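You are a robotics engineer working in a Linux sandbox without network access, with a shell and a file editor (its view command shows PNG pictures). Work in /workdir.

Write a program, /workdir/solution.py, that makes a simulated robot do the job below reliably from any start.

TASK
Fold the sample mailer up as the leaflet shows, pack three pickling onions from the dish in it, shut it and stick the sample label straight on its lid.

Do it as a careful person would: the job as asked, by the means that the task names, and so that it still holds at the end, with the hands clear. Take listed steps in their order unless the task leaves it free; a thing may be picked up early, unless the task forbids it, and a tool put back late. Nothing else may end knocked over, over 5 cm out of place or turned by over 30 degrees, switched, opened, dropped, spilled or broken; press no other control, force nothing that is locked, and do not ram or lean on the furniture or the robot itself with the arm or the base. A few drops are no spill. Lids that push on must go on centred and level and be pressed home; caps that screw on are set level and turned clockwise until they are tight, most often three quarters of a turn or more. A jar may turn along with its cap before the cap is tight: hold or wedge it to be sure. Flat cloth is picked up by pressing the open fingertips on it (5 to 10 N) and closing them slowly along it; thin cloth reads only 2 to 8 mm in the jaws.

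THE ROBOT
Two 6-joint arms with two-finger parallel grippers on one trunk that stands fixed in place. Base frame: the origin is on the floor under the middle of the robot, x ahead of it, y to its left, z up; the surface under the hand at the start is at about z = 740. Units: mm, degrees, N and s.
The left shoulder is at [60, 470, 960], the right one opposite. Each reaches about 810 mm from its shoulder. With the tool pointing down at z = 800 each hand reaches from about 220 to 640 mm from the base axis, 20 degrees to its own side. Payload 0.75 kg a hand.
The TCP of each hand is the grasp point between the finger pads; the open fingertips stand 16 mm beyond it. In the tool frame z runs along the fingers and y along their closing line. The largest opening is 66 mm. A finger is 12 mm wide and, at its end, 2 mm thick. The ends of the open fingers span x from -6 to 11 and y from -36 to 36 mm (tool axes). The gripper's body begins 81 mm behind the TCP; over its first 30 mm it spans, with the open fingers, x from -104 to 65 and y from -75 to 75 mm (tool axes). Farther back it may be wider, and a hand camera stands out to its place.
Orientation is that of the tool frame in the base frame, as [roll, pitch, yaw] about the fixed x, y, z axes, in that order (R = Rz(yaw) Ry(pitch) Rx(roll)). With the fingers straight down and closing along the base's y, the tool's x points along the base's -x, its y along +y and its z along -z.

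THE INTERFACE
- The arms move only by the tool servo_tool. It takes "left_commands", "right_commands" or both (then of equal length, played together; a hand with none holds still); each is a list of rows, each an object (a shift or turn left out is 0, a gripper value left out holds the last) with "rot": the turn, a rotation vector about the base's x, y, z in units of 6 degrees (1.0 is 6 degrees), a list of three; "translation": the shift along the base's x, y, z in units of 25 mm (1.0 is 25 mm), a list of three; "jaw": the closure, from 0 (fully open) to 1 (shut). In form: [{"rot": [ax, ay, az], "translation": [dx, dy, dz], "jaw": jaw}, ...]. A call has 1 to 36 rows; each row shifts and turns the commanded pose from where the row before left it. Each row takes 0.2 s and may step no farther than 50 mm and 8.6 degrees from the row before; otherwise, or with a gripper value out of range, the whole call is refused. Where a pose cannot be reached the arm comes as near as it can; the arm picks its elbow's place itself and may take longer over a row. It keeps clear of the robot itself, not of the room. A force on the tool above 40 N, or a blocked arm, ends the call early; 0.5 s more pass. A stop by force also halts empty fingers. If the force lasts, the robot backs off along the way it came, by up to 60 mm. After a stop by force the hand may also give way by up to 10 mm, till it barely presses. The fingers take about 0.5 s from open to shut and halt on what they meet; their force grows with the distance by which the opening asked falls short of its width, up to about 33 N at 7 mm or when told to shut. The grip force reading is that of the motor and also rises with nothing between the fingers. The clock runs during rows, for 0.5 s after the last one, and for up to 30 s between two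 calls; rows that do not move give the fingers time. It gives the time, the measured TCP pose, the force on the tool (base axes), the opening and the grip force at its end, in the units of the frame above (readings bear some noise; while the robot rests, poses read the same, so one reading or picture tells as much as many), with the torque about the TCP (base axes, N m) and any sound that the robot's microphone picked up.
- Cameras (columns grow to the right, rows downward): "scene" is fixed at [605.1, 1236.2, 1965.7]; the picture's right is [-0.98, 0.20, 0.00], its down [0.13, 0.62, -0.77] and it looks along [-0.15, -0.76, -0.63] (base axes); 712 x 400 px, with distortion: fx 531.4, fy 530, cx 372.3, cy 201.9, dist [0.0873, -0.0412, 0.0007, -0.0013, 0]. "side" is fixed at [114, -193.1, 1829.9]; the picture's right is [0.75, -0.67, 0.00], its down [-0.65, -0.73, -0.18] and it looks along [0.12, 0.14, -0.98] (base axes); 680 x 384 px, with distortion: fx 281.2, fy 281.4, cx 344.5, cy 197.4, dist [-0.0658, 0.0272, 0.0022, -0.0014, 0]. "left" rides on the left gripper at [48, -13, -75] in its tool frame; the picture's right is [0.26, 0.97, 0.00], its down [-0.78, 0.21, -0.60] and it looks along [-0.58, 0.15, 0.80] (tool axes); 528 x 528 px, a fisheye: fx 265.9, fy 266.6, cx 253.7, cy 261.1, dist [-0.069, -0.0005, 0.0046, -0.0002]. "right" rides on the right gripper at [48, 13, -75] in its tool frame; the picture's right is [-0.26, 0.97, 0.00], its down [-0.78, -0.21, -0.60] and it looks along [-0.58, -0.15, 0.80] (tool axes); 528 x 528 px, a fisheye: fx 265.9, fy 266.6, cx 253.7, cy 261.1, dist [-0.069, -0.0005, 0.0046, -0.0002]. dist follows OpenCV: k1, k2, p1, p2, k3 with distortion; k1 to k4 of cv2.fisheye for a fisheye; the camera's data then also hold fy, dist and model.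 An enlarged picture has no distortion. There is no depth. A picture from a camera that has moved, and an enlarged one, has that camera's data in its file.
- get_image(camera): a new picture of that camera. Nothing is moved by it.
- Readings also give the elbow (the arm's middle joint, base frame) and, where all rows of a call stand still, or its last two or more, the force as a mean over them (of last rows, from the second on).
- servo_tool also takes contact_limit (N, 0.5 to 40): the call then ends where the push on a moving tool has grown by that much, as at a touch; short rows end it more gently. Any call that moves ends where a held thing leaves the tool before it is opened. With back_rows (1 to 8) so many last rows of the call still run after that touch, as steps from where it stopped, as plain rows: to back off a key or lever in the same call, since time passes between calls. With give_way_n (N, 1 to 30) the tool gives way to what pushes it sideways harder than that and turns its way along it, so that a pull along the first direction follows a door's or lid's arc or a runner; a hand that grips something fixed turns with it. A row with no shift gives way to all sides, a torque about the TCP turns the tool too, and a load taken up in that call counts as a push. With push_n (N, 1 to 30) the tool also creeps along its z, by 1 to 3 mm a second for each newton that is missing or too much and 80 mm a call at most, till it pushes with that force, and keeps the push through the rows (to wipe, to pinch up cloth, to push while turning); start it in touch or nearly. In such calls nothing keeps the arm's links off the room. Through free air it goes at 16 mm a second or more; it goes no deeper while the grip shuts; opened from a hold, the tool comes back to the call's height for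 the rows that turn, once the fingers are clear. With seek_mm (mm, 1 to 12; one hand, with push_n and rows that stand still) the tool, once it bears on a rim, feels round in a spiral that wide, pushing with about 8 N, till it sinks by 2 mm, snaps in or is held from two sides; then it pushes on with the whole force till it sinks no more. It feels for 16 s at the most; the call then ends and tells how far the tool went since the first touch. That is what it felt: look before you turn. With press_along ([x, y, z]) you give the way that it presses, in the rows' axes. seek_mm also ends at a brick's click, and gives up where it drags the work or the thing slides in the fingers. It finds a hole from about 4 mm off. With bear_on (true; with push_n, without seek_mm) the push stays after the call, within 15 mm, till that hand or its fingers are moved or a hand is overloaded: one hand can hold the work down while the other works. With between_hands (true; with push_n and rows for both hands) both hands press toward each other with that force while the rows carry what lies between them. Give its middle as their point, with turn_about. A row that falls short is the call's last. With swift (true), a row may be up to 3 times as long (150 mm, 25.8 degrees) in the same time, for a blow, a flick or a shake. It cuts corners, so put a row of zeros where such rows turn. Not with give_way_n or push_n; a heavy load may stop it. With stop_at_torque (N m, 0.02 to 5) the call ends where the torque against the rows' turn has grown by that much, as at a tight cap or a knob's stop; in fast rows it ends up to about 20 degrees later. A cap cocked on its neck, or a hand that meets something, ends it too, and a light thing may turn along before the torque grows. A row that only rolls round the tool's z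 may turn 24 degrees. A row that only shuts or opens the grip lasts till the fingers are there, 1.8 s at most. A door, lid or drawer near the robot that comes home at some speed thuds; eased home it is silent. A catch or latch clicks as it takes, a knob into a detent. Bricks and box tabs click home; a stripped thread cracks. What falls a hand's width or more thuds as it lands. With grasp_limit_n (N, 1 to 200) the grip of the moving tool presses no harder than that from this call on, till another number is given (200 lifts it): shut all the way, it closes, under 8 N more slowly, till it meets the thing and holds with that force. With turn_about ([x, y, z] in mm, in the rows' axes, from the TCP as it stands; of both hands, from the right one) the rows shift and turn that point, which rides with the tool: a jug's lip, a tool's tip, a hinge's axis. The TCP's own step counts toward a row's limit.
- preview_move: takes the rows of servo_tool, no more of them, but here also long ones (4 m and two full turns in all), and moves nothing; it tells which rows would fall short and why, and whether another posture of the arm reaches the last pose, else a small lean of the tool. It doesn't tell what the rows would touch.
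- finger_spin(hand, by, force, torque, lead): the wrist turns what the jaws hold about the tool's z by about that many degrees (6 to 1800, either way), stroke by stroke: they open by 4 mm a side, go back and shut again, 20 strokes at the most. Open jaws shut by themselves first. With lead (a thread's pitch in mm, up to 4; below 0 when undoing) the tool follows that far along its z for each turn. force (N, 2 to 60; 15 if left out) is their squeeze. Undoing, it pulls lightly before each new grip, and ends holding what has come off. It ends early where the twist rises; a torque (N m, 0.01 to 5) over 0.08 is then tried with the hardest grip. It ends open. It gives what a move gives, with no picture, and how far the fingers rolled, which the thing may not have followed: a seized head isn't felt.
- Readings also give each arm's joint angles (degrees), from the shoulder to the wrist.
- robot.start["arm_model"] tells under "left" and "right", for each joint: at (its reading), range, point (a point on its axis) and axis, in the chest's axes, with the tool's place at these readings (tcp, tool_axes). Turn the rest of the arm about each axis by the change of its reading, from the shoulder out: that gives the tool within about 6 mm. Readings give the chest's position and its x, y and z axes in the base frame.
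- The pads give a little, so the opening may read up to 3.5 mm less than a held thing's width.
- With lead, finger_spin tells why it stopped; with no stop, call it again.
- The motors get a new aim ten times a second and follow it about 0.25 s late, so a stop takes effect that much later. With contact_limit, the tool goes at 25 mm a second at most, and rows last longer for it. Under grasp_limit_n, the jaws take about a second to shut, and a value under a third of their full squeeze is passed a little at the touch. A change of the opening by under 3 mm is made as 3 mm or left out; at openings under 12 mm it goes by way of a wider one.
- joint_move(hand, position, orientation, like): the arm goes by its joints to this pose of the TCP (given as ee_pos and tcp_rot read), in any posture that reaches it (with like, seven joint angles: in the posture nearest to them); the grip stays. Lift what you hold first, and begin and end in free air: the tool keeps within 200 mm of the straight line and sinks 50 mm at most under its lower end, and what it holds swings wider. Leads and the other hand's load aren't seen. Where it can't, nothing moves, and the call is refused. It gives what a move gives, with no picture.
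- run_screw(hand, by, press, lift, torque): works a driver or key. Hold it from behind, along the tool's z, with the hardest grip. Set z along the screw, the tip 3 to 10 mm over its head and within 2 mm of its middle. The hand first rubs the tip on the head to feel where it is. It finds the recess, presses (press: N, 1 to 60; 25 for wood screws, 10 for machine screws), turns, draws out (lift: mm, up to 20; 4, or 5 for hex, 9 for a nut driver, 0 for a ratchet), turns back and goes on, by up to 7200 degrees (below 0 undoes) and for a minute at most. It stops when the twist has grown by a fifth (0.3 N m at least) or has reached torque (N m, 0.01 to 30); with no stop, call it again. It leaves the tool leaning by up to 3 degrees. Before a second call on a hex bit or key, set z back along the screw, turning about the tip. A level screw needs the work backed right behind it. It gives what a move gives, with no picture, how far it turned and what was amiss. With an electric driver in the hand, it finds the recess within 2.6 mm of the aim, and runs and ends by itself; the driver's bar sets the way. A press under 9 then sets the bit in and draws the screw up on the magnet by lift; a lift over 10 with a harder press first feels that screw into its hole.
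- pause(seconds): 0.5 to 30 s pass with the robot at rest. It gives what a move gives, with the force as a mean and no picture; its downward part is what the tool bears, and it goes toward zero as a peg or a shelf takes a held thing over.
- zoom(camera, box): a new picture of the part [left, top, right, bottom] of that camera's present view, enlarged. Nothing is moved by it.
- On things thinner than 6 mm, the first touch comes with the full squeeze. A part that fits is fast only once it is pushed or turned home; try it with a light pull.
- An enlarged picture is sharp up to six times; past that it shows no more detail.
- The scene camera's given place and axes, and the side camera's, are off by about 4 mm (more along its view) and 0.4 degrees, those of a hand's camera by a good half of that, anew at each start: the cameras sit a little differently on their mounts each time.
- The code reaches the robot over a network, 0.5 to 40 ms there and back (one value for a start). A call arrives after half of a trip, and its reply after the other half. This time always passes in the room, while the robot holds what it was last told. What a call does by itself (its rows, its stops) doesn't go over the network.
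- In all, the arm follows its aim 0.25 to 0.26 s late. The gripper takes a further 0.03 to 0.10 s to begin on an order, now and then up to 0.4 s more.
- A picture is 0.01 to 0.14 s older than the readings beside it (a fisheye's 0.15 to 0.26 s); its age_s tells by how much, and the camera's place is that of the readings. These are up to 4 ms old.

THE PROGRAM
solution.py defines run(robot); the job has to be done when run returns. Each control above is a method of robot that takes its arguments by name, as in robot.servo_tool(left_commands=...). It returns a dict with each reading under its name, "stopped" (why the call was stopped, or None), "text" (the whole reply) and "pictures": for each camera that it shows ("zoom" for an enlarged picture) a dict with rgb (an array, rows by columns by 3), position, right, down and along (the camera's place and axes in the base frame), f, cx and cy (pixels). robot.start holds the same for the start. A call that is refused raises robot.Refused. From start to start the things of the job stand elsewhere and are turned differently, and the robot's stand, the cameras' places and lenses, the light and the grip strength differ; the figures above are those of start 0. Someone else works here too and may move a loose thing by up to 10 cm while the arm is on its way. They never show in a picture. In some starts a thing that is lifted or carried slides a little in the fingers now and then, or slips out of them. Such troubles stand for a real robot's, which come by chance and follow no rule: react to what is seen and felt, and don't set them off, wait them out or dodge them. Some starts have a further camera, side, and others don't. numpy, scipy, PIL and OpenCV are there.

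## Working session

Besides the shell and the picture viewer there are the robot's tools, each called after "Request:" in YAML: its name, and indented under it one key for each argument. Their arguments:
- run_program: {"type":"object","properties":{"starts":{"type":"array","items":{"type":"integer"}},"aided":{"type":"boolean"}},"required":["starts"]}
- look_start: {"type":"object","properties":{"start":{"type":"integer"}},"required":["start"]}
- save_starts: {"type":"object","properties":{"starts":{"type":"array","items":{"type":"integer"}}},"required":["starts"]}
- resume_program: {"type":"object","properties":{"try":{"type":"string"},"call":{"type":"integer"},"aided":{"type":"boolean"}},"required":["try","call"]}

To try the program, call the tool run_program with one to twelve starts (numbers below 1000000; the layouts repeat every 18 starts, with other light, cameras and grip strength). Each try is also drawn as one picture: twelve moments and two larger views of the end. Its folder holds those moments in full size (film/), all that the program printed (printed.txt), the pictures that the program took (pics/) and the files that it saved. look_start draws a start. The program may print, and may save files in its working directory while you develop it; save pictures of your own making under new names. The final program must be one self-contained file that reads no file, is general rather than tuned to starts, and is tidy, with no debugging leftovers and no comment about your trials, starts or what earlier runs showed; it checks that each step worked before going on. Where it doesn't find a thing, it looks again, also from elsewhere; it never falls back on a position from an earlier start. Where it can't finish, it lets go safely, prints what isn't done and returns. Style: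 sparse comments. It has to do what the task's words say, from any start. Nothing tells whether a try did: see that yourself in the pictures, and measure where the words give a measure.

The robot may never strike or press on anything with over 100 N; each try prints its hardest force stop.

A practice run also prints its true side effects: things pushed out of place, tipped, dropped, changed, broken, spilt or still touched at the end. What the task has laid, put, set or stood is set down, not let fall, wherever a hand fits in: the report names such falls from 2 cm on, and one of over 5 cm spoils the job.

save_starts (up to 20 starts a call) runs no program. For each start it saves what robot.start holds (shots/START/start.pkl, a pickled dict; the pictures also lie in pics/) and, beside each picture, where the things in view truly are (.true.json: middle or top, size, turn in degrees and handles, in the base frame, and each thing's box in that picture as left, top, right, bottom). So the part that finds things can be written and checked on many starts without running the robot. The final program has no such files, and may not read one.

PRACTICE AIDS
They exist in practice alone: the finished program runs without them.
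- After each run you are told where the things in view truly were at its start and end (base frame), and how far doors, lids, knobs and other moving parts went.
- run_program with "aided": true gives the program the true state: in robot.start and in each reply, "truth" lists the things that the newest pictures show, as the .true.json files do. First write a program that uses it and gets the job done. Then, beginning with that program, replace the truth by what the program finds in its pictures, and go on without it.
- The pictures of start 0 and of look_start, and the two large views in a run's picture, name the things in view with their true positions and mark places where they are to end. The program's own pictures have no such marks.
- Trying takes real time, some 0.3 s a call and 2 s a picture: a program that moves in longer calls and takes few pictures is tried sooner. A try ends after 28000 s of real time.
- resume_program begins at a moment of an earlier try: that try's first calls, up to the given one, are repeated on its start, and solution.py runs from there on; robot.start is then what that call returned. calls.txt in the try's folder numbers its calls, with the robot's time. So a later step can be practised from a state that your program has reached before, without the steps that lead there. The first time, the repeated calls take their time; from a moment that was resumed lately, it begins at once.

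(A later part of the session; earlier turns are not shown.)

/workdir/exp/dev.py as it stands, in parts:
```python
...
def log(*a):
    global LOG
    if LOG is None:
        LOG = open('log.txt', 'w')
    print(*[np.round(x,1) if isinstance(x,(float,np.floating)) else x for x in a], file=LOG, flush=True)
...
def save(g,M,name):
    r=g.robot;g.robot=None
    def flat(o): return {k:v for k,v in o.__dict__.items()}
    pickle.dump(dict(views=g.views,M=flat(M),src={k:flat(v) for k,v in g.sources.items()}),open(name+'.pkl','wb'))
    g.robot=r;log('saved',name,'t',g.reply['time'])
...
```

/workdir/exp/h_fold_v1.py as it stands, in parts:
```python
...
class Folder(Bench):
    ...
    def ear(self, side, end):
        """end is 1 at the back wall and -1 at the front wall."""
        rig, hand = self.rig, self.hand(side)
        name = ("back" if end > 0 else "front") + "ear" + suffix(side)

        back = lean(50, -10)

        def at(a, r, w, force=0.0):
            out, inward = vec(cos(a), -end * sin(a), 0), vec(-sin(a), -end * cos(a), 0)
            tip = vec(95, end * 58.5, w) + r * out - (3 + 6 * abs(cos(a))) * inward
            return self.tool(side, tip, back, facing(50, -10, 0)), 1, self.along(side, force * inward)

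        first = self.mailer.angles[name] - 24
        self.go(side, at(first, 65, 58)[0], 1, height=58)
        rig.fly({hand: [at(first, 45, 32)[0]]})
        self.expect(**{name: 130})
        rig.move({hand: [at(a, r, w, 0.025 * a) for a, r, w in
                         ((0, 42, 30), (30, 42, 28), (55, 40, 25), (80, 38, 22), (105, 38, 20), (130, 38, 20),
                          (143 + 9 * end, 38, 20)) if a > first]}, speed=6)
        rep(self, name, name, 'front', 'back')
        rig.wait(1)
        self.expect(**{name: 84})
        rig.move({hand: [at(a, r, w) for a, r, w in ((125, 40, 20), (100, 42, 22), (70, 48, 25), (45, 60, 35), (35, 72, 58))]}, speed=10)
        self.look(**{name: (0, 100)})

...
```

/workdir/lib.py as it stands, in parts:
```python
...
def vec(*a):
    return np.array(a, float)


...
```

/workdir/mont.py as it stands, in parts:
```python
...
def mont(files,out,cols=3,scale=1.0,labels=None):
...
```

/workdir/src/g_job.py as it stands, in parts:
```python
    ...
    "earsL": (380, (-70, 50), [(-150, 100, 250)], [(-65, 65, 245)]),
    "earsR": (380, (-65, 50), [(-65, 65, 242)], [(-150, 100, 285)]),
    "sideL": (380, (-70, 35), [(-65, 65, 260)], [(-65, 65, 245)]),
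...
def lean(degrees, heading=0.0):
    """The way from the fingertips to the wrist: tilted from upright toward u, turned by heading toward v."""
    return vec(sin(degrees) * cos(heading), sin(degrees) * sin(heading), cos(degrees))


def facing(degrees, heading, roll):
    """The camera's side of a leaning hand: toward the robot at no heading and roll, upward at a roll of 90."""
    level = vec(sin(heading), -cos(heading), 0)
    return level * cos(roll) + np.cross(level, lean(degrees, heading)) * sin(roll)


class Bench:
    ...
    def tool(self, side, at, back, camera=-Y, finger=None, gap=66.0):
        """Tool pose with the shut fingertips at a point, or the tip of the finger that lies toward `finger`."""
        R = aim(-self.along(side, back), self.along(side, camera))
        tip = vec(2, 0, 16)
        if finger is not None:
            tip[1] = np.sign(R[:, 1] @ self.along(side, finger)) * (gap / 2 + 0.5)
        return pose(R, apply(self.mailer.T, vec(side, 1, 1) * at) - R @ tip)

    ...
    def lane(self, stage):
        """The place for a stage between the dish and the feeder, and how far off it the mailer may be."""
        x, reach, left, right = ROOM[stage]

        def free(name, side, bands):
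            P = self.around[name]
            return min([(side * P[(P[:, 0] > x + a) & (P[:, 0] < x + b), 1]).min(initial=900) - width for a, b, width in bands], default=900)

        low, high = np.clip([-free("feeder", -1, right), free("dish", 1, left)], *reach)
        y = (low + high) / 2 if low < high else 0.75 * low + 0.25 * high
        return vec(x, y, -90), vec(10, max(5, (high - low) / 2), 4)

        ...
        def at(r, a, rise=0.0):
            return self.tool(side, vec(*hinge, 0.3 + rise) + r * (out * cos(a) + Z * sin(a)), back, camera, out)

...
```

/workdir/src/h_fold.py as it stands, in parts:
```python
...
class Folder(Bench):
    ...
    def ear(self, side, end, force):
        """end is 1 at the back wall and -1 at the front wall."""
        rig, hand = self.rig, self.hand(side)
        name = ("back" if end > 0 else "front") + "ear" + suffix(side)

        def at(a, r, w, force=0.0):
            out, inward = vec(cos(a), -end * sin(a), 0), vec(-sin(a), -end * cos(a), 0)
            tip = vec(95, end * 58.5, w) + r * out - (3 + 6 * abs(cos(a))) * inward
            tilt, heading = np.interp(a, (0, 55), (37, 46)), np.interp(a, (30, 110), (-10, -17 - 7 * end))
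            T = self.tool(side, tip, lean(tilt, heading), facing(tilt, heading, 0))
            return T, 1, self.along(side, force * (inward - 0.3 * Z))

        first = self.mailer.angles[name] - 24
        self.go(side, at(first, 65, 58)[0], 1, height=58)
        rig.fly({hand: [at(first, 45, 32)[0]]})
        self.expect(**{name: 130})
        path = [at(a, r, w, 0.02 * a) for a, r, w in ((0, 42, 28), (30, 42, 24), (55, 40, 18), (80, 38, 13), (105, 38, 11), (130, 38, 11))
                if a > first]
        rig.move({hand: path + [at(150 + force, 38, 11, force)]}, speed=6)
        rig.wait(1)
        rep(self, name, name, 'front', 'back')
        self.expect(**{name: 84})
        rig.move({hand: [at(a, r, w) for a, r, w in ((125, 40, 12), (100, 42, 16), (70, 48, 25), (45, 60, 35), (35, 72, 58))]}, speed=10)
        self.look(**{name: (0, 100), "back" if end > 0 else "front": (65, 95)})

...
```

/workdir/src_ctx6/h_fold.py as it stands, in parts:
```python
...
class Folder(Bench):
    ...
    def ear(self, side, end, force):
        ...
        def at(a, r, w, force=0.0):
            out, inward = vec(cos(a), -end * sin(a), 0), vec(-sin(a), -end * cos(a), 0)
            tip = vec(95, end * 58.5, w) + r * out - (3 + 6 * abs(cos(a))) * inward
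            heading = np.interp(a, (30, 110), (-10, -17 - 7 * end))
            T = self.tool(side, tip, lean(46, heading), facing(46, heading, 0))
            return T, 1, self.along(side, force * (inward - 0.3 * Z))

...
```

```bash
cd /workdir; python3 - <<'E'
def sub(path,a,b):
    s=open(path).read();assert a in s,(path,a);open(path,'w').write(s.replace(a,b))
H='src/h_fold.py'
sub(H,'''            tilt, heading = np.interp(a, (0, 55), (37, 46)), np.interp(a, (30, 110), (-10, -17 - 7 * end))
            T = self.tool(side, tip, lean(tilt, heading), facing(tilt, heading, 0))''','''            heading = np.interp(a, (30, 110), (-10, -17 - 7 * end))
            T = self.tool(side, tip, lean(46, heading), facing(46, heading, 0))''')
sub(H,"at(first, 65, 58)[0], 1, height=58","at(first, 50, 70)[0], 1, height=70")
sub(H,"at(first, 45, 32)[0]","at(first, 44, 36)[0]");sub(H,"((0, 42, 28), ","((0, 42, 30), ")
sub(H,"(45, 60, 35), (35, 72, 58)","(45, 57, 42), (35, 62, 70)")
sub('src/g_job.py',"[(-150, 100, 285)]","[(-120, 100, 292)]")
sub('src/g_job.py',"vec(10, max(5","vec(8, max(5")
E
./mk.sh exp/dev.py; ENV=1 LIM=8 python3 env.py mid earsR
cat > last.sh <<'E'
#!/bin/bash
# last.sh [run-prefix]: log of the newest try (V=regex to hide, G=regex to keep, N lines), montage of its snaps
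cd /workdir; d=${D:-$(ls -dt runs/*/ | head -1)}; echo $d; grep -v "${V:-touch\|^saved}" $d/log.txt | grep "${G:-.}" | cut -c1-${W:-170} | tail -${N:-60}; tail -2 $d/printed.txt
if [ -d $d/snap ]; then python3 mont.py v/a.png ${1:-3} ${2:-0.9} $d/snap/*.png; else python3 -c "from PIL import Image;Image.new('RGB',(8,8)).save('v/a.png')"; fi
E
cat > pts.sh <<'E'
#!/bin/bash
# pts.sh run-dir: resume points
d=$(ls -d /workdir/runs/$1* | head -1); grep -B1 -h '^saved' $d/log.txt | grep -v '^--' | paste - - | while read a n name b s c t; do echo -n "$s:$name@$(grep " $t s " $d/calls.txt | tail -1 | awk '{print $1}') "; done; echo
E
chmod +x pts.sh
```

```text
  ! ear r:lump-wingR 8
  ! ear r:rail-wingR 7, r:lump-wingR 7
earsR 35/21
    1 50 -150:255 -100:270 -50:273 0:270 50:273
    1 79 -150:278 -100:285 -50:288 0:288 50:285
```

Request:
run_program:
  starts: [7,0,14]
  aided: true

```text
start 7: the program ran to its end; ended at 1138 s after 893 calls; force stops 9, the hardest at 40 N; side effects: none; picture: runs/112_start7/film.png
truly, at the start (base frame, mm): sample mailer middle [338.0, -23.0, 741.0], turned -60.0 degrees; pickling onion middle [272.0, 278.0, 764.0], turned -90.0 degrees; sample mailer inside top [341.0, -21.0, 743.0], turned -60.0 degrees; pickling onion middle [348.0, 272.0, 765.0], turned -90.0 degrees; pickling onion middle [424.0, 277.0, 763.0], turned -90.0 degrees; sample label middle [338.0, -425.0, 815.0], turned -69.0 degrees; sample mailer front wall middle [261.0, -67.0, 741.0], turned to 0.0 degrees (shut 90.0, open 0.0); sample mailer right outer wall middle [403.0, -136.0, 741.0], turned to -0.0 degrees (shut 90.0, open 0.0); sample mailer right front ear middle [322.0, -170.0, 741.0], turned to -0.0 degrees (shut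 90.0, open 0.0); dish middle [348.0, 277.0, 749.0], turned -90.0 degrees; sample mailer right wall top middle [421.0, -167.0, 741.0], turned to 0.0 degrees (shut 90.0, open 0.0); sample mailer left back ear middle [353.0, 125.0, 741.0], turned to 0.0 degrees (shut 90.0, open 0.0); sample mailer left lid wing middle [435.0, 162.0, 741.0], turned to 0.0 degrees (shut 90.0, open 0.0); sample mailer back wall middle [415.0, 22.0, 741.0], turned to -0.0 degrees (shut 90.0, open 0.0); sample mailer right back ear middle [473.0, -83.0, 741.0], turned to 0.0 degrees (shut 90.0, open 0.0); sample mailer right inner wall middle [439.0, -198.0, 741.0], turned to 0.0 degrees (shut 90.0, open 0.0)
truly, at the end (base frame, mm): sample mailer middle [380.0, -61.0, 741.0], turned -92.0 degrees; pickling onion middle [272.0, 278.0, 764.0], turned -90.0 degrees; sample mailer inside top [384.0, -61.0, 743.0], turned -92.0 degrees; pickling onion middle [348.0, 272.0, 765.0], turned -90.0 degrees; pickling onion middle [424.0, 277.0, 763.0], turned -90.0 degrees; sample label middle [338.0, -425.0, 815.0], turned -69.0 degrees; sample mailer left wall top middle [384.0, 79.0, 796.0], turned to 26.4 degrees (shut 90.0, open 0.0); label feeder middle [374.0, -411.0, 777.0], turned -69.0 degrees; sample mailer right inner wall middle [374.0, -263.0, 742.0], turned to -0.2 degrees (shut 90.0, open 0.0); sample mailer left inner wall middle [383.0, 51.0, 814.0], turned to 74.8 degrees (shut 90.0, open 0.0); dish middle [348.0, 277.0, 749.0], turned -90.0 degrees; sample mailer left lid wing middle [442.0, 48.0, 862.0], turned to -0.7 degrees (shut 90.0, open 0.0); sample mailer right lid wing middle [435.0, -174.0, 862.0], turned to 1.7 degrees (shut 90.0, open 0.0); sample mailer right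 wall top middle [375.0, -228.0, 742.0], turned to 0.3 degrees (shut 90.0, open 0.0); sample mailer left outer wall middle [383.0, 58.0, 767.0], turned to 51.2 degrees (shut 90.0, open 0.0); sample mailer right outer wall middle [376.0, -192.0, 742.0], turned to 0.4 degrees (shut 90.0, open 0.0)
truly, parts that move: sample mailer front wall turns from 90 (shut) to 0 (open) degrees: 0 at the start, 0 to 140.8 on the way, 81.7 at the end; sample mailer right outer wall turns from 90 (shut) to 0 (open) degrees: -0 at the start, -0.1 to 1.2 on the way, 0.4 at the end; sample mailer right front ear turns from 90 (shut) to 0 (open) degrees: -0 at the start, -12 to 163.6 on the way, 88.6 at the end; sample mailer right wall top turns from 90 (shut) to 0 (open) degrees: 0 at the start, 0 to 1.1 on the way, 0.3 at the end; sample mailer left back ear turns from 90 (shut) to 0 (open) degrees: 0 at the start, -70.5 to 148.8 on the way, 85.7 at the end; sample mailer left lid wing turns from 90 (shut) to 0 (open) degrees: 0 at the start, -0.7 to 0.1 on the way, -0.7 at the end; sample mailer back wall turns from 90 (shut) to 0 (open) degrees: -0 at the start, -0 to 93.5 on the way, 88.7 at the end; sample mailer right back ear turns from 90 (shut) to 0 (open) degrees: 0 at the start, -68.1 to 149.1 on the way, 80 at the end
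Not done: folding the mailer, packing the onions, shutting the lid, sticking on the label (it did not hold).

start 0: the program ran to its end; ended at 947 s after 727 calls; force stops 8, the hardest at 40 N; side effects: none; picture: runs/112_start0/film.png
truly, at the start (base frame, mm): sample mailer middle [288.0, 25.0, 741.0], turned -59.0 degrees; pickling onion middle [442.0, 295.0, 763.0], turned -97.0 degrees; sample mailer inside top [292.0, 27.0, 743.0], turned -59.0 degrees; pickling onion middle [291.0, 313.0, 764.0], turned -97.0 degrees; pickling onion middle [366.0, 299.0, 765.0], turned -97.0 degrees; sample label middle [315.0, -438.0, 815.0], turned -63.0 degrees; sample mailer right outer wall middle [356.0, -88.0, 741.0], turned to -0.0 degrees (shut 90.0, open 0.0); sample mailer right wall top middle [374.0, -118.0, 741.0], turned to 0.0 degrees (shut 90.0, open 0.0); sample mailer right front ear middle [275.0, -124.0, 741.0], turned to -0.0 degrees (shut 90.0, open 0.0); sample mailer right inner wall middle [392.0, -149.0, 741.0], turned to 0.0 degrees (shut 90.0, open 0.0); sample mailer right back ear middle [425.0, -33.0, 741.0], turned to 0.0 degrees (shut 90.0, open 0.0); dish middle [366.0, 304.0, 749.0], turned -97.0 degrees; sample mailer front wall middle [212.0, -21.0, 741.0], turned to 0.0 degrees (shut 90.0, open 0.0); sample mailer back wall middle [365.0, 71.0, 741.0], turned to -0.0 degrees (shut 90.0, open 0.0); sample mailer right lid wing middle [497.0, 20.0, 741.0], turned to 0.0 degrees (shut 90.0, open 0.0); sample mailer left lid wing middle [382.0, 211.0, 741.0], turned to 0.0 degrees (shut 90.0, open 0.0)
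truly, at the end (base frame, mm): sample mailer middle [397.0, -43.0, 741.0], turned -94.0 degrees; pickling onion middle [442.0, 295.0, 763.0], turned -97.0 degrees; sample mailer inside top [401.0, -43.0, 743.0], turned -94.0 degrees; pickling onion middle [291.0, 313.0, 764.0], turned -97.0 degrees; pickling onion middle [366.0, 299.0, 765.0], turned -97.0 degrees; sample label middle [315.0, -438.0, 815.0], turned -63.0 degrees; sample mailer left wall top middle [406.0, 98.0, 795.0], turned to 15.2 degrees (shut 90.0, open 0.0); sample mailer right inner wall middle [382.0, -244.0, 743.0], turned to -0.1 degrees (shut 90.0, open 0.0); sample mailer left inner wall middle [405.0, 75.0, 819.0], turned to 72.4 degrees (shut 90.0, open 0.0); label feeder middle [349.0, -420.0, 777.0], turned -63.0 degrees; dish middle [366.0, 304.0, 749.0], turned -97.0 degrees; sample mailer right wall top middle [385.0, -209.0, 742.0], turned to 0.4 degrees (shut 90.0, open 0.0); sample mailer right lid wing middle [457.0, -158.0, 861.0], turned to -0.3 degrees (shut 90.0, open 0.0); sample mailer left lid wing middle [473.0, 63.0, 861.0], turned to -1.0 degrees (shut 90.0, open 0.0); sample mailer left outer wall middle [405.0, 76.0, 767.0], turned to 51.2 degrees (shut 90.0, open 0.0); sample mailer right outer wall middle [387.0, -173.0, 742.0], turned to 0.5 degrees (shut 90.0, open 0.0)
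truly, parts that move: sample mailer right outer wall turns from 90 (shut) to 0 (open) degrees: -0 at the start, -0.1 to 1 on the way, 0.5 at the end; sample mailer right wall top turns from 90 (shut) to 0 (open) degrees: 0 at the start, 0 to 1.2 on the way, 0.4 at the end; sample mailer right front ear turns from 90 (shut) to 0 (open) degrees: -0 at the start, -9.9 to 168.1 on the way, 91.2 at the end; sample mailer right inner wall turns from 90 (shut) to 0 (open) degrees: 0 at the start, -0.3 to 0 on the way, -0.1 at the end; sample mailer right back ear turns from 90 (shut) to 0 (open) degrees: 0 at the start, -45.1 to 148 on the way, 79.5 at the end; sample mailer front wall turns from 90 (shut) to 0 (open) degrees: 0 at the start, 0 to 140.1 on the way, 80.5 at the end; sample mailer back wall turns from 90 (shut) to 0 (open) degrees: -0 at the start, -0 to 92.5 on the way, 83.9 at the end; sample mailer right lid wing turns from 90 (shut) to 0 (open) degrees: 0 at the start, -5.6 to 27.6 on the way, -0.3 at the end
Not done: folding the mailer, packing the onions, shutting the lid, sticking on the label (it did not hold).

start 14: the program ran to its end; ended at 1010 s after 791 calls; force stops 11, the hardest at 40 N; side effects: none; picture: runs/112_start14/film.png
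truly, at the start (base frame, mm): sample mailer middle [330.0, 52.0, 741.0], turned -119.0 degrees; pickling onion middle [322.0, 351.0, 765.0], turned -93.0 degrees; sample mailer inside top [333.0, 50.0, 743.0], turned -119.0 degrees; pickling onion middle [247.0, 361.0, 764.0], turned -93.0 degrees; pickling onion middle [399.0, 352.0, 763.0], turned -93.0 degrees; sample label middle [322.0, -322.0, 815.0], turned -87.0 degrees; dish middle [323.0, 356.0, 749.0], turned -93.0 degrees; sample mailer right outer wall middle [267.0, -63.0, 741.0], turned to -0.0 degrees (shut 90.0, open 0.0); sample mailer left front ear middle [311.0, 199.0, 741.0], turned to -0.0 degrees (shut 90.0, open 0.0); sample mailer left inner wall middle [427.0, 229.0, 741.0], turned to 0.0 degrees (shut 90.0, open 0.0); sample mailer right wall top middle [250.0, -94.0, 741.0], turned to 0.0 degrees (shut 90.0, open 0.0); sample mailer right front ear middle [195.0, -11.0, 741.0], turned to -0.0 degrees (shut 90.0, open 0.0); sample mailer left wall top middle [410.0, 198.0, 741.0], turned to 0.0 degrees (shut 90.0, open 0.0); sample mailer right back ear middle [349.0, -95.0, 741.0], turned to 0.0 degrees (shut 90.0, open 0.0); sample mailer right inner wall middle [233.0, -125.0, 741.0], turned to 0.0 degrees (shut 90.0, open 0.0); sample mailer front wall middle [252.0, 95.0, 741.0], turned to 0.0 degrees (shut 90.0, open 0.0)
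truly, at the end (base frame, mm): sample mailer middle [393.0, 3.0, 741.0], turned -96.0 degrees; pickling onion middle [322.0, 351.0, 765.0], turned -93.0 degrees; sample mailer inside top [397.0, 3.0, 743.0], turned -96.0 degrees; pickling onion middle [247.0, 361.0, 764.0], turned -93.0 degrees; pickling onion middle [399.0, 352.0, 763.0], turned -93.0 degrees; sample label middle [322.0, -322.0, 815.0], turned -87.0 degrees; label feeder middle [360.0, -320.0, 777.0], turned -87.0 degrees; sample mailer left wall top middle [407.0, 142.0, 796.0], turned to 29.3 degrees (shut 90.0, open 0.0); sample mailer right inner wall middle [372.0, -198.0, 743.0], turned to -0.1 degrees (shut 90.0, open 0.0); sample mailer left inner wall middle [404.0, 114.0, 814.0], turned to 71.0 degrees (shut 90.0, open 0.0); sample mailer left lid wing middle [470.0, 107.0, 861.0], turned to 0.2 degrees (shut 90.0, open 0.0); sample mailer right lid wing middle [447.0, -114.0, 861.0], turned to 1.2 degrees (shut 90.0, open 0.0); sample mailer right wall top middle [376.0, -163.0, 742.0], turned to 0.3 degrees (shut 90.0, open 0.0); sample mailer left outer wall middle [405.0, 121.0, 767.0], turned to 51.7 degrees (shut 90.0, open 0.0); sample mailer right outer wall middle [380.0, -127.0, 742.0], turned to 0.6 degrees (shut 90.0, open 0.0); dish middle [323.0, 356.0, 749.0], turned -93.0 degrees
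truly, parts that move: sample mailer right outer wall turns from 90 (shut) to 0 (open) degrees: -0 at the start, -0.1 to 1.1 on the way, 0.6 at the end; sample mailer left front ear turns from 90 (shut) to 0 (open) degrees: -0 at the start, -11.3 to 166.4 on the way, 87 at the end; sample mailer left inner wall turns from 90 (shut) to 0 (open) degrees: 0 at the start, 0 to 120.6 on the way, 71 at the end; sample mailer right wall top turns from 90 (shut) to 0 (open) degrees: 0 at the start, 0 to 1.1 on the way, 0.3 at the end; sample mailer right front ear turns from 90 (shut) to 0 (open) degrees: -0 at the start, -11.7 to 168.9 on the way, 91.8 at the end; sample mailer left wall top turns from 90 (shut) to 0 (open) degrees: 0 at the start, -0.7 to 78.2 on the way, 29.3 at the end; sample mailer right back ear turns from 90 (shut) to 0 (open) degrees: 0 at the start, -41.5 to 149.8 on the way, 80.2 at the end; sample mailer right inner wall turns from 90 (shut) to 0 (open) degrees: 0 at the start, -0.1 to 0 on the way, -0.1 at the end
Not done: folding the mailer, packing the onions, shutting the lid, sticking on the label (it did not hold).
```

```bash
cd /workdir; D=runs/112_start7 V='touch\|^saved\|^    ' N=150 W=150 ./last.sh; ./pts.sh 112_start7
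```

```text
runs/112_start7
look15 attempt [394 -29 -89] err [ 4.5 -0.9  0.4] sup 533 front=71/nan~1 back=50/nan~0 frontearR=-1/-0~1 frontearL=-2/-1~2
== 3 raise_front
bring front [380.  -33.1 -90. ] [ 8.  19.4  4. ]
look16 confirm [395 -29 -89] err [ 4.6 -1.5  0.3] sup 458
look17 bring [378 -32 -89] err [ 3.9 -1.  -0.2] sup 552
bring front [380.  -33.1 -90. ] [ 8.  19.4  4. ]
look18 confirm [378 -33 -89] err [ 3.8 -1.6 -0.2] sup 472
over front=141 back=51 frontearR=-12 at [375, -31, 741, -88, 0] l:rail-front 2
look19 attempt [377 -29 -88] err [ 3.6 -0.8 -0.4] sup 542 front=77/nan~1 back=50/nan~0 frontearR=-2/-1~1 frontearL=-2/-1~2
== 4 raise_front
bring front [380.  -33.1 -90. ] [ 8.  19.4  4. ]
look20 confirm [377 -29 -88] err [ 3.9 -1.3 -0.4] sup 441
over front=141 back=51 frontearR=-11 at [375, -26, 741, -87, 0] l:rail-front 2
look21 attempt [377 -25 -87] err [ 3.9 -1.3 -0.1] sup 527 front=79/nan~1 back=50/nan~0 frontearR=-2/-1~1 frontearL=-2/-1~1
== 5 raise_front
bring front [380.  -33.1 -90. ] [ 8.  19.4  4. ]
look22 confirm [377 -26 -87] err [ 4.2 -2.  -0.1] sup 435
over front=140 back=51 frontearR=-10 at [374, -22, 741, -86, 0] l:rail-front 1
look23 attempt [376 -20 -86] err [ 4.  -0.7 -0.6] sup 498 front=80/nan~1 back=50/nan~0 frontearR=-1/-1~2 frontearL=-2/-1~1
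== 6 square_back
bring front [380.  -33.1 -90. ] [ 8.  19.4  4. ]
look24 confirm [376 -21 -86] err [ 3.9 -1.6 -0.6] sup 429
look25 bring [381 -33 -90] err [ 4.6 -0.  -0.6] sup 578
bring front [380.  -33.1 -90. ] [ 8.  19.4  4. ]
look26 confirm [380 -33 -90] err [ 4.3 -0.3 -0.5] sup 493
over wingR=3 backearR=-29 lid=-1 back=51 at [377, -33, 741, -90, 0] 
look27 attempt [380 -32 -89] err [ 3.8 -0.4 -0.4] sup 441 back=82/nan~0 backearR=-11/nan~2 backearL=-13/nan~2
== 7 square_back
bring front [380.  -33.1 -90. ] [ 8.  19.4  4. ]
look28 confirm [380 -32 -89] err [ 3.8 -0.3 -0.4] sup 373
over wingR=-10 backearR=-68 lid=-1 back=51 at [377, -33, 741, -90, 0] 
look29 attempt [380 -32 -89] err [ 3.5 -1.1 -0.4] sup 329 back=92/nan~0 backearR=-32/nan~2 wingR=10/-2 backearL=-35/nan~2
== 8 earsL
bring earsL [380.  -46.1 -90. ] [ 8.  23.9  4. ]
look30 confirm [381 -30 -88] err [ 4.6 -1.7 -0.5] sup 310 front=79/65 wingR=10/-2
frontearL frontearL=166 front=75 back=91 at [377, -27, 741, -88, 0] l:lump-wingL 5 r:cam-lid 12
look31 ear [381 -29 -88] err [ 4.2 -1.8 -0.4] sup 278 front=75/75~1 frontearL=90/90~4
STOP stopped in row 22 (right hand): the force on the tool passed its limit
backearL backearL=18 front=75 back=92 at [373, -36, 741, -86, 0] l:rail-wingL 4 r:cam-lid 9
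look32 ear [375 -37 -84] err [ 4.7 -1.1 -0.4] sup 274 back=93/93~0 backearL=4/6~1
look33 attempt [373 -38 -84] err [ 4.3 -1.1 -0.3] sup 449 front=73/nan~1 back=89/nan~0 wingR=10/-2 backearL=4/nan~2 frontearL=89/nan~5
== 9 earsL
bring earsL [380.  -46.1 -90. ] [ 8.  23.9  4. ]
look34 confirm [373 -39 -84] err [ 4.2 -1.9 -0.3] sup 272
look35 bring [379 -48 -89] err [ 3.9 -0.  -0.4] sup 441 wingR=10/-2
bring earsL [380.  -46.1 -90. ] [ 8.  23.9  4. ]
look36 confirm [379 -50 -89] err [ 4.1 -1.9 -0.5] sup 330 wingR=10/-2
backearL backearL=149 front=75 back=87 at [376, -46, 741, -89, 0] l:cam-frontearL 10
look37 ear [380 -48 -89] err [ 4.4 -2.3 -0.5] sup 222 back=87/87~0 backearL=80/80~3
look38 attempt [378 -50 -90] err [ 4.7 -0.4 -0.5] sup 478 front=73/nan~1 back=87/nan~0 wingR=10/-2 backearL=79/nan~4 frontearL=88/nan~4
== 10 earsR
bring earsR [380.  -27.1 -90. ] [ 8.  13.4  4. ]
look39 confirm [377 -51 -90] err [ 4.3 -1.3 -0.5] sup 285
look40 bring [384 -25 -89] err [ 3.5 -0.8  0. ] sup 483 wingR=10/-2
bring earsR [380.  -27.1 -90. ] [ 8.  13.4  4. ]
look41 confirm [384 -25 -89] err [ 3.6 -1.3  0. ] sup 376
frontearR frontearR=164 front=77 back=87 at [381, -25, 741, -89, 0] r:lump-wingR 11
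look42 ear [384 -27 -89] err [ 4.3 -1.8  0. ] sup 316 front=78/77~1 frontearR=85/89~5 wingR=10/-2
backearR backearR=149 front=77 back=86 at [380, -25, 741, -89, 0] r:cam-frontearR 10
look43 ear [384 -26 -89] err [ 4. -1.  0.] sup 298 back=86/86~0 backearR=84/80~3 wingR=10/2
look44 attempt [383 -22 -89] err [ 3.8 -1.4 -0. ] sup 458 front=75/nan~1 back=86/nan~0 backearR=85/nan~3 frontearR=96/nan~5 wingR=10/2
== 11 square_walls
bring earsR [380.  -27.1 -90. ] [ 8.  13.4  4. ]
look45 confirm [383 -23 -89] err [ 3.7 -1.6  0. ] sup 313 frontearR=96/89
nudged front=82 back=92 at [380, -24, 741, -89, 0] l:cam-wingL 1
look46 attempt [382 -22 -89] err [ 3.7 -0.7 -0. ] sup 400 front=80/nan~1 back=90/nan~1 wingR=10/2
== 12 square_walls
bring earsR [380.  -27.1 -90. ] [ 8.  13.4  4. ]
look47 confirm [382 -22 -89] err [ 3.7 -0.7 -0. ] sup 279 backearR=85/80 frontearR=96/89
nudged front=82 back=92 at [378, -21, 741, -89, 0] l:cam-lid -1
look48 attempt [381 -19 -89] err [ 3.8 -0.6 -0.1] sup 435 front=83/nan~1 back=92/nan~0 wingR=9/2
== 13 side_wallL
bring sideL [380.  -50.9 -90. ] [ 8.  19.1  4. ]
look49 confirm [381 -19 -89] err [ 3.7 -1.4 -0.1] sup 261 frontearR=96/89
look50 bring [381 -52 -90] err [ 3.5 -0.1  0. ] sup 444 wingR=9/2
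bring sideL [380.  -50.9 -90. ] [ 8.  19.1  4. ]
look51 confirm [381 -54 -90] err [ 3.3 -1.6 -0. ] sup 321 backearR=85/80 frontearR=96/89 wingR=9/2
look52 loosen [382 -52 -90] err [ 3.4 -1.2 -0.3] sup 199 backearR=85/80 frontearR=96/89 topL=3/22~5 innerL=26/5~6
swept outerL=71 topL=39 innerL=11 at [379, -51, 741, -90, 0] 
look53 loosen [383 -52 -90] err [ 3.7 -0.9 -0.5] sup 169 backearR=85/80 frontearR=96/89 outerL=32/nan~2 topL=3/23 innerL=25/6~4
out outerL=32 topL=23 innerL=6 front=81 back=86 at [379, -51, 741, -90, 0] 
up outerL=89 topL=25 innerL=7 front=81 back=84 at [378, -51, 741, -90, 0] 
break outerL=90 topL=34 innerL=7 front=81 back=84 at [378, -51, 741, -90, 0] 
break outerL=91 topL=51 innerL=9 front=81 back=83 at [378, -51, 741, -90, 0] 
break outerL=92 topL=57 innerL=9 front=81 back=83 at [378, -51, 741, -90, 0] 
break outerL=92 topL=79 innerL=11 front=81 back=83 at [378, -51, 741, -90, 0] 
break outerL=92 topL=79 innerL=15 front=81 back=83 at [378, -51, 741, -90, 0] 
wide outerL=89 topL=80 innerL=67 front=82 back=83 at [378, -52, 741, -90, 0] hands 20
pinch 37 outerL=89 topL=80 innerL=73 front=82 back=83 at [378, -52, 741, -90, 0] hands 18
pinch 29 outerL=89 topL=78 innerL=83 front=82 back=83 at [379, -52, 741, -90, 0] hands 17
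pinch 19 outerL=89 topL=78 innerL=92 front=82 back=83 at [379, -52, 741, -90, 0] hands 15
STOP stopped in row 3 (left hand): the held thing left the tool; the comman
pinch 13 outerL=90 topL=70 innerL=106 front=82 back=83 at [378, -52, 741, -90, 0] hands 12
pinch 8 outerL=90 topL=70 innerL=111 front=82 back=83 at [378, -52, 741, -90, 0] hands 14
down 8 [-9.1 14.6 19.6] outerL=90 topL=69 innerL=111 front=82 back=83 at [378, -53, 741, -90, 0] hands 13
down 8 [-7.4 11.7 26.2] outerL=90 topL=70 innerL=110 front=82 back=83 at [378, -53, 741, -90, 0] hands 12
down 8 [-7.8 11.7 28.3] outerL=90 topL=72 innerL=108 front=82 back=83 at [378, -53, 741, -91, 0] hands 13
off outerL=57 topL=44 innerL=66 front=82 back=83 at [378, -53, 741, -91, 0] 
look54 attempt [379 -55 -91] err [ 4.2 -0.   0.2] sup 319 wingR=9/2 outerL=52/51~1 topL=83/44~6 innerL=22/64~7
== 14 side_wallL
bring sideL [380.  -50.9 -90. ] [ 8.  19.1  4. ]
look55 confirm [379 -56 -91] err [ 4.3 -0.6  0.1] sup 157 frontearR=95/89 wingR=9/2
out outerL=51 topL=44 innerL=64 front=82 back=83 at [377, -53, 741, -91, 0] 
up outerL=55 topL=46 innerL=64 front=82 back=82 at [377, -53, 741, -91, 0] 
break outerL=56 topL=48 innerL=67 front=82 back=82 at [377, -53, 741, -91, 0] 
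break outerL=59 topL=48 innerL=67 front=82 back=82 at [377, -53, 741, -91, 0] 
break outerL=62 topL=48 innerL=67 front=82 back=82 at [377, -53, 741, -91, 0] 
break outerL=66 topL=48 innerL=67 front=83 back=83 at [377, -53, 741, -91, 0] 
break outerL=70 topL=47 innerL=67 front=85 back=85 at [377, -53, 741, -91, 0] 
STOP stopped in row 8 (left hand): the force on the tool passed its limit a
wide outerL=80 topL=25 innerL=88 front=92 back=91 at [380, -56, 741, -92, 0] r:cam-lid 7
STOP stopped in row 6 (left hand): the force on the tool passed its limit a
pinch 49 outerL=83 topL=8 innerL=105 front=92 back=91 at [381, -57, 741, -93, 0] l:lump-tuck 11 r:cam-lid 6
STOP stopped in row 9 (left hand): the force on the tool passed its limit a
pinch 50 outerL=83 topL=8 innerL=106 front=92 back=91 at [384, -59, 741, -94, 0] l:lump-tuck 6 r:cam-wingR 4 hands 33
STOP stopped in row 10 (left hand): the force on the tool passed its limit 
pinch 51 outerL=85 topL=3 innerL=110 front=92 back=91 at [384, -60, 741, -94, 0] l:lump-tuck 7 r:cam-wingR 4 hands 25
pinch 49 outerL=87 topL=-7 innerL=119 front=92 back=91 at [384, -60, 741, -94, 0] l:lump-tuck 8 r:cam-wingR 4 hands 19
pinch 48 outerL=87 topL=-7 innerL=121 front=92 back=91 at [384, -60, 741, -94, 0] l:lump-tuck 9 r:cam-wingR 4 hands 18
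off outerL=60 topL=14 innerL=82 front=82 back=90 at [377, -54, 741, -90, 0] r:cam-lid 10
look56 attempt [381 -56 -90] err [ 4.2 -0.1 -0.2] sup 258 wingR=9/2 outerL=47/51~1 topL=80/12~6 innerL=6/75~7
== 15 side_wallL
bring sideL [380.  -50.9 -90. ] [ 8.  19.1  4. ]
look57 confirm [381 -57 -90] err [ 4.5 -1.  -0.4] sup 131 frontearR=95/89 wingR=9/2 backearL=77/86
out outerL=50 topL=12 innerL=75 front=82 back=89 at [377, -55, 741, -90, 0] r:cam-lid 9
up outerL=70 topL=17 innerL=83 front=82 back=89 at [377, -55, 741, -90, 0] r:cam-lid 10
break outerL=70 topL=20 innerL=88 front=82 back=89 at [377, -55, 741, -90, 0] r:cam-lid 9
break outerL=71 topL=22 innerL=92 front=82 back=89 at [377, -55, 741, -90, 0] r:cam-lid 10
break outerL=75 topL=22 innerL=92 front=83 back=89 at [377, -55, 741, -90, 0] r:cam-lid 10
break outerL=78 topL=22 innerL=92 front=84 back=89 at [377, -56, 741, -90, 0] r:cam-lid 10
break outerL=81 topL=22 innerL=92 front=86 back=89 at [377, -56, 741, -90, 0] r:cam-lid 10
STOP stopped in row 12 (left hand): the force on the tool passed its limit 
wide outerL=90 topL=2 innerL=110 front=92 back=89 at [379, -58, 741, -91, 0] r:cam-lid 8 hands 31
STOP stopped in row 8 (left hand): the force on the tool passed its limit a
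pinch 51 outerL=89 topL=3 innerL=110 front=92 back=89 at [380, -59, 741, -91, 0] r:cam-lid 7 hands 29
STOP stopped in row 10 (left hand): the force on the tool passed its limit 
pinch 49 outerL=90 topL=18 innerL=100 front=82 back=89 at [380, -60, 741, -91, 0] r:cam-wingR 7 hands 24
pinch 18 outerL=90 topL=50 innerL=123 front=82 back=89 at [382, -62, 741, -92, 0] r:cam-wingR 7 hands 18
pinch 14 outerL=90 topL=55 innerL=123 front=82 back=89 at [381, -61, 741, -92, 0] r:cam-wingR 7 hands 17
pinch 8 outerL=90 topL=58 innerL=121 front=82 back=89 at [381, -60, 741, -92, 0] r:cam-wingR 8 hands 15
down 8 [-5.2  8.5 16.2] outerL=90 topL=59 innerL=120 front=82 back=89 at [381, -60, 741, -92, 0] r:cam-wingR 7 hands 15
down 8 [-2.3 -0.4 23.9] outerL=90 topL=60 innerL=120 front=82 back=89 at [381, -60, 741, -92, 0] r:cam-wingR 7 hands 15
down 8 [-3.2  4.4 27.8] outerL=90 topL=61 innerL=119 front=82 back=89 at [381, -60, 741, -92, 0] r:cam-wingR 7 hands 15
down 8 [-3.9  7.3 31.2] outerL=90 topL=62 innerL=118 front=82 back=89 at [381, -60, 741, -92, 0] r:cam-wingR 7 hands 15
off outerL=52 topL=27 innerL=75 front=82 back=89 at [381, -60, 741, -92, 0] r:cam-wingR 7
look58 attempt [385 -61 -92] err [ 4.6  0.1 -0. ] sup 275 wingR=9/2 outerL=50/51~1 topL=82/26~6 innerL=21/75~6
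GAVE UP it did not hold fold>attempt
END t 1137.8
  label end [ 2.  -1.2 -1.5] 15.9 [(array([365.5, -33.7,  75. ]), 23, 0, [814.0, 816.0])] 
{'at': (380.0, -61.0, 741.0, -92.0, 0), 'tilt': 0, 'frontearR': 88.6, 'innerR': -0.2, 'topR': 0.3, 'wingL': -0.7, 'innerL': 74.8, 'backearL': 85.8, 'o
Not done: folding the mailer, packing the onions, shutting the lid, sticking on the label (it did not hold).
s1:raise_back@45 s2:raise_front@160 s3:raise_front@236 s4:raise_front@293 s5:raise_front@322 s6:square_back@349 s7:square_back@405 s8:earsL@446 s9:earsL@493 s10:earsR@556 s11:square_walls@628 s12:square_walls@663 s13:side_wallL@697 s14:side_wallL@790 s15:side_wallL@833 
```

```bash
cd /workdir; for s in 0 14; do grep -v 'touch\|^saved\|^    \|^bring\|confirm\|^look[0-9]* bring' runs/112_start$s/log.txt | sed -E 's/ at \[[^]]*\]//; s/err \[[^]]*\] sup [0-9]*//; s/\/nan//g; s/~[0-9]*//g; s/outerL=/o/; s/topL=/t/; s/innerL=/i/; s/front=/f/; s/back=/b/; s/stopped in row [0-9]* //; s/: the force on.*/ F/' | awk '/== 1[0-9] side_wallL|== [0-9] side_wallL/{n++} n<2' | cut -c1-120 | tr '\n' '|' ; echo; ./pts.sh 112_start$s; done; ls -la --time-style=full-iso runs/112_start*/log.txt; head -24 runs/112_start7/log.txt | cut -c1-200
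```

```text
changed 0.0000|calib [283.1  25.1 -59. ] 2258.2 3.9 (288.0, 25.0, 741.0, -59.0, 0) [ 0.3 -1.   0.9  1.1 -0.1 -0.   1.3 -1.8  0.4  0.1 -|onions [array([285.4, 311.6, 763. ]), array([437. , 292.7, 763. ]), array([362. , 301.4, 763. ])]|label [ 308. -435.   27.] 0.8|look1 survey [283  26 -59] |== 1 raise_back|look5 lift_back [301 -34 -92]  wingR=11/9|look7 lift_back [298 -27 -92]  b38/37|over wingR=5 backearR=0 lid=2 b37 |look9 attempt [295 -27 -92]  b59 backearR=-0 backearL=-1/0|== 2 raise_front|look13 rock [385 -27 -90]  b37/52 tilt=15/15|under f0 b52 r:table 11|released f0 b52 r:table 11|pressed f9 b52 frontearR=18 r:table 10|look14 lift_front [386 -27 -90]  f15/9 b47/52 frontearR=20/18|over f139 b51 frontearR=-7 l:rail-front -1|look15 attempt [384 -21 -90]  f72 b51 frontearR=-1/-0 frontearL=-2/-0|== 3 raise_front|over f138 b51 frontearR=-5 l:rail-front -0|look17 attempt [386 -19 -88]  f75 b51 frontearR=-1/-1 frontearL=-2/-1|== 4 raise_front|over f140 b51 frontearR=-10 l:rail-front 1|look19 attempt [387 -17 -87]  f78 b51 frontearR=-2/-1 frontearL=-2/-1|== 5 raise_front|STOP (left hand) F|over f136 b51 frontearR=-5 l:rail-front -2|look21 attempt [388 -15 -86]  f79 b51 frontearR=-2/-1 frontearL=-2/-1|== 6 square_back|over wingR=-6 backearR=-45 lid=-0 b51 |look25 attempt [379 -24 -90]  b86 backearR=-20 wingR=5/-0 backearL=-23|== 7 earsL|frontearL frontearL=170 f68 b86 l:lump-wingL 12|look27 ear [382 -23 -90]  f67/68 frontearL=91/93|backearL backearL=151 f68 b81 l:cam-frontearL 9|look28 ear [382 -24 -90]  b80/81 backearL=83/82|look29 attempt [380 -25 -90]  f67 b80 backearL=82 frontearL=91|== 8 earsR|frontearR frontearR=168 f74 b80 |look31 ear [381 -27 -90]  f70/72 frontearR=85/92|backearR backearR=148 f72 b83 r:cam-frontearR 9|look32 ear [381 -27 -90]  b82/83 backearR=84/80|look33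 attempt [379 -25 -90]  f70 b82 backearR=85 frontearR=87|== 9 square_walls|nudged f80 b92 l:cam-wingL 0|look35 attempt [378 -24 -90]  f81 b89|== 10 square_walls|nudged f80 b92 l:cam-lid 0|look37 attempt [378 -25 -90]  f81 b89|== 11 side_wallL|look39 loosen [378 -26 -90]  t2/5 i35/33|swept o0 t13 i59 |look40 loosen [378 -27 -90]  o26 i37/33|out o27 t6 i34 f80 b85 |up o90 t7 i35 f80 b83 |break o91 t12 i45 f80 b83 |break o92 t20 i58 f80 b83 |break o93 t33 i59 f80 b83 |break o91 t48 i62 f80 b83 |break o87 t66 i62 f80 b83 |wide o88 t70 i73 f80 b83 hands 19|pinch 37 o89 t69 i84 f80 b83 hands 20|pinch 27 o89 t68 i94 f81 b83 hands 19|pinch 19 o89 t67 i103 f81 b83 hands 16|STOP (left hand): the held thing left the tool; the comman|pinch 12 o90 t67 i111 f81 b83 hands 16|pinch 8 o90 t66 i113 f82 b83 hands 17|down 8 [-8.7 13.2 21.2] o90 t67 i113 f82 b83 hands 17|down 8 [-6.1  8.6 26.7] o90 t67 i113 f82 b83 hands 17|down 8 [-6.1 11.8 28.3] o90 t68 i112 f82 b83 hands 17|off o51 t38 i66 f80 b83 |look41 attempt [378 -28 -91]  o49/50 t79/38 i26/66|
s1:raise_back@40 s2:raise_front@155 s3:raise_front@224 s4:raise_front@254 s5:raise_front@284 s6:square_back@314 s7:earsL@376 s8:earsR@422 s9:square_walls@463 s10:square_walls@496 s11:side_wallL@529 s12:side_wallL@602 s13:side_wallL@649 
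changed 0.0001|calib [ 331.6   51.2 -118.4] 2373.5 2.4 (330.0, 52.0, 741.0, -119.0, 0) [-2.2 -0.2 -0.3  6.1  0.9 -2.7 -0.3  0.3 -0.6 -0|onions [array([246.9, 359.8, 763. ]), array([398.3, 351.6, 763. ]), array([323.8, 353.7, 763. ])]|label [ 323.  -320.     3.3] 0.8|look1 survey [ 332   51 -118] |== 1 raise_back|look7 lift_back [295  52 -89]  wingR=9/7|look9 lift_back [291  57 -89]  b37/37|over wingR=7 backearR=0 lid=0 b37 |look11 attempt [281  58 -90]  b56 backearR=-0/0 backearL=-2|== 2 raise_front|look15 rock [390  43 -91]  b33/50 tilt=16/17|under f0 b50 r:table 12|released f0 b50 r:table 11|pressed f9 b50 frontearR=18 r:table 11|look16 lift_front [391  42 -91]  f16/9 b44/50 frontearR=21/18|over f137 b49 frontearR=-3 l:rail-front -1|look17 attempt [390  50 -91]  f71 b48 frontearR=0/2 frontearL=-2/-1|== 3 raise_front|over f140 b49 frontearR=-12 l:rail-front 1|look21 attempt [377  44 -90]  f78 b48 frontearR=-3/-1 frontearL=-2/-0|== 4 raise_front|over f140 b49 frontearR=-11 l:rail-front 1|look23 attempt [376  46 -90]  f83 b48 frontearR=-3/-1 frontearL=-1/-0|== 5 square_back|over wingR=-4 backearR=-42 lid=-1 b49 |look25 attempt [376  46 -90]  b86 backearR=-21 backearL=-21|== 6 earsL|frontearL frontearL=166 f75 b86 l:lump-wingL 11|look27 ear [378  47 -90]  f76/75 frontearL=92/91|backearL backearL=144 f75 b79 l:cam-frontearL 11|look28 ear [378  47 -90]  b79/79 backearL=79/78|look29 attempt [376  45 -90]  f75 b79 backearL=77 frontearL=96|== 7 earsL|backearL backearL=152 f75 b74 l:cam-frontearL 10|look31 ear [378  46 -90]  b73/74 backearL=86/85 frontearL=96/91|look32 attempt [375  43 -90]  f74 b74 backearL=85 frontearL=95|== 8 earsR|frontearR frontearR=169 f70 b74 |look34 ear [377  40 -90]  f66/68 frontearR=91/92|backearR backearR=150 f68 b81 r:cam-frontearR 9|look35 ear [377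  41 -90]  b81/81 backearR=98/81|look36 attempt [375  42 -90]  f66 b81 backearR=84 frontearR=94|== 9 square_walls|nudged f81 b92 l:cam-wingL 1|look38 attempt [375  42 -90]  f82 b88|== 10 square_walls|nudged f81 b92 l:cam-wingL 1|look40 attempt [373  43 -90]  f82 b88|== 11 side_wallL|look44 loosen [383  13 -91]  t14/20 i11/4|swept o0 t37 i10 |look45 loosen [383  14 -91]  o34 t14/22 i11/6|out o33 t22 i6 f81 b84 |up o90 t23 i6 f81 b84 |break o90 t36 i6 f81 b84 |break o92 t48 i7 f81 b84 |break o92 t64 i7 f81 b84 |break o92 t77 i9 f81 b84 |break o92 t78 i13 f81 b84 |wide o88 t74 i72 f81 b83 hands 19|pinch 37 o89 t73 i81 f81 b83 l:cam-front 12 hands 18|STOP (left hand): the held thing left the tool; the comman|pinch 27 o89 t72 i90 f81 b83 hands 17|pinch 19 o89 t72 i98 f81 b83 hands 15|STOP (left hand): the held thing left the tool; the comman|pinch 14 o90 t68 i108 f82 b83 hands 14|pinch 8 o90 t68 i112 f82 b83 hands 15|down 8 [-6.8  6.5 19.1] o90 t68 i112 f82 b83 hands 14|down 9 [-1.6  1.8 21.2] o90 t69 i111 f82 b83 hands 14|down 9 [ 1.2 -1.  21.4] o90 t70 i110 f82 b83 l:cam-front 12 hands 15|down 9 [ 1.4  1.4 22.7] o90 t71 i109 f82 b83 l:cam-front 9 hands 16|down 9 [ 2.7 -1.2 22.9] o90 t73 i108 f82 b83 l:cam-front 8 hands 15|down 8 [-0.7  4.1 27.6] o90 t74 i106 f83 b83 l:cam-front 7 hands 15|off o52 t41 i65 f81 b83 |look46 attempt [380  11 -91]  o53/51 t84/41 i23/65|
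s1:raise_back@40 s2:raise_front@188 s3:raise_front@260 s4:raise_front@315 s5:square_back@344 s6:earsL@380 s7:earsL@426 s8:earsR@465 s9:square_walls@515 s10:square_walls@548 s11:side_wallL@579 s12:side_wallL@676 s13:side_wallL@727 
-rw-r--r-- 1 agent agent 18236 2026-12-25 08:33:35.195988961 +0000 runs/112_start0/log.txt
-rw-r--r-- 1 agent agent 20624 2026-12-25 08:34:25.091991065 +0000 runs/112_start14/log.txt
-rw-r--r-- 1 agent agent 21955 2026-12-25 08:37:02.007997684 +0000 runs/112_start7/log.txt
changed 0.0000
calib [341.9 -23.8 -60.1] 2569.2 2.6 (338.0, -23.0, 741.0, -60.0, 0) [-0.3 -0.3  0.5  1.1 -2.3  1.6 -2.2  1.1  2.1 -0.2 -0.2 -0. ] [-0.5 -0.2 -0.1  2.3 -0.8 -4.2  0.4  0.2  1.2 -0.3 -0.1 -0. ]
onions [array([277.5, 277.1, 763. ]), array([429.5, 275.2, 763. ]), array([353.5, 276.5, 763. ])]
label [ 383.7 -201.7   29.7] 0.0
label [ 341.3 -424.    21. ] 0.7
look1 survey [342 -23 -60] err [ 3.6 -0.4 -0. ] sup 595
== 1 raise_back
saved s1 t 42.3
bring back [295.  -20.2 -90. ] [8.  7.4 4. ]
look2 confirm [342 -23 -60] err [ 3.8 -0.4 -0.1] sup 521
   touch right [7.5 1.1 0.9 0.7] xy [4.2 1.2] [-7.3 -6.1  7.3]
   touch left [ 7.1  1.7  0.1 -0.1  0.1] xy [ 1.1 -2.6] [-6.2  7.1 11.7]
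   touch press 9 [(array([ 7.3,  7.2, 11. ]), np.float64(-0.1)), (array([ 6.5, -5.4, 11.9]), np.float64(0.2))]
look3 bring [296 -24 -90] err [ 4.4 -0.8 -0.5] sup 651
bring back [295.  -20.2 -90. ] [8.  7.4 4. ]
look4 confirm [297 -24 -90] err [ 4.6 -1.1 -0.5] sup 552
   touch left [6.3 1.9 1.8 1.5] xy [ 2. -3.] [ 1.9 -0.1  3.6]
   touch press 10 [(array([ 5.1, -5.3, 12.5]), np.float64(1.0))]
   touch press 14 [(array([ 9.7, -8.1, 16.1]), np.float64(0.8))]
   touch right [5.4 0.7 0.7 0.6] xy [-1.7  0.1] [-5.8 -4.1 10.8]
   touch press 4 [(array([-0.7, -1. , 12.1]), np.float64(0.0))]
    edge err [ 1.5 -0.7  0.1] w 65.9 g 0.8 [291, -22, 742, -89, 0] 
    seat err [ 1.1 -0.2  0.2] w 52.9 g 3.5 [292, -22, 742, -89, 0] 
    top 45 True err [ 4.2  0.4 -0.2] w 45.1 g 2.6 [292, -22, 742, -89, 0] wingR=31
```

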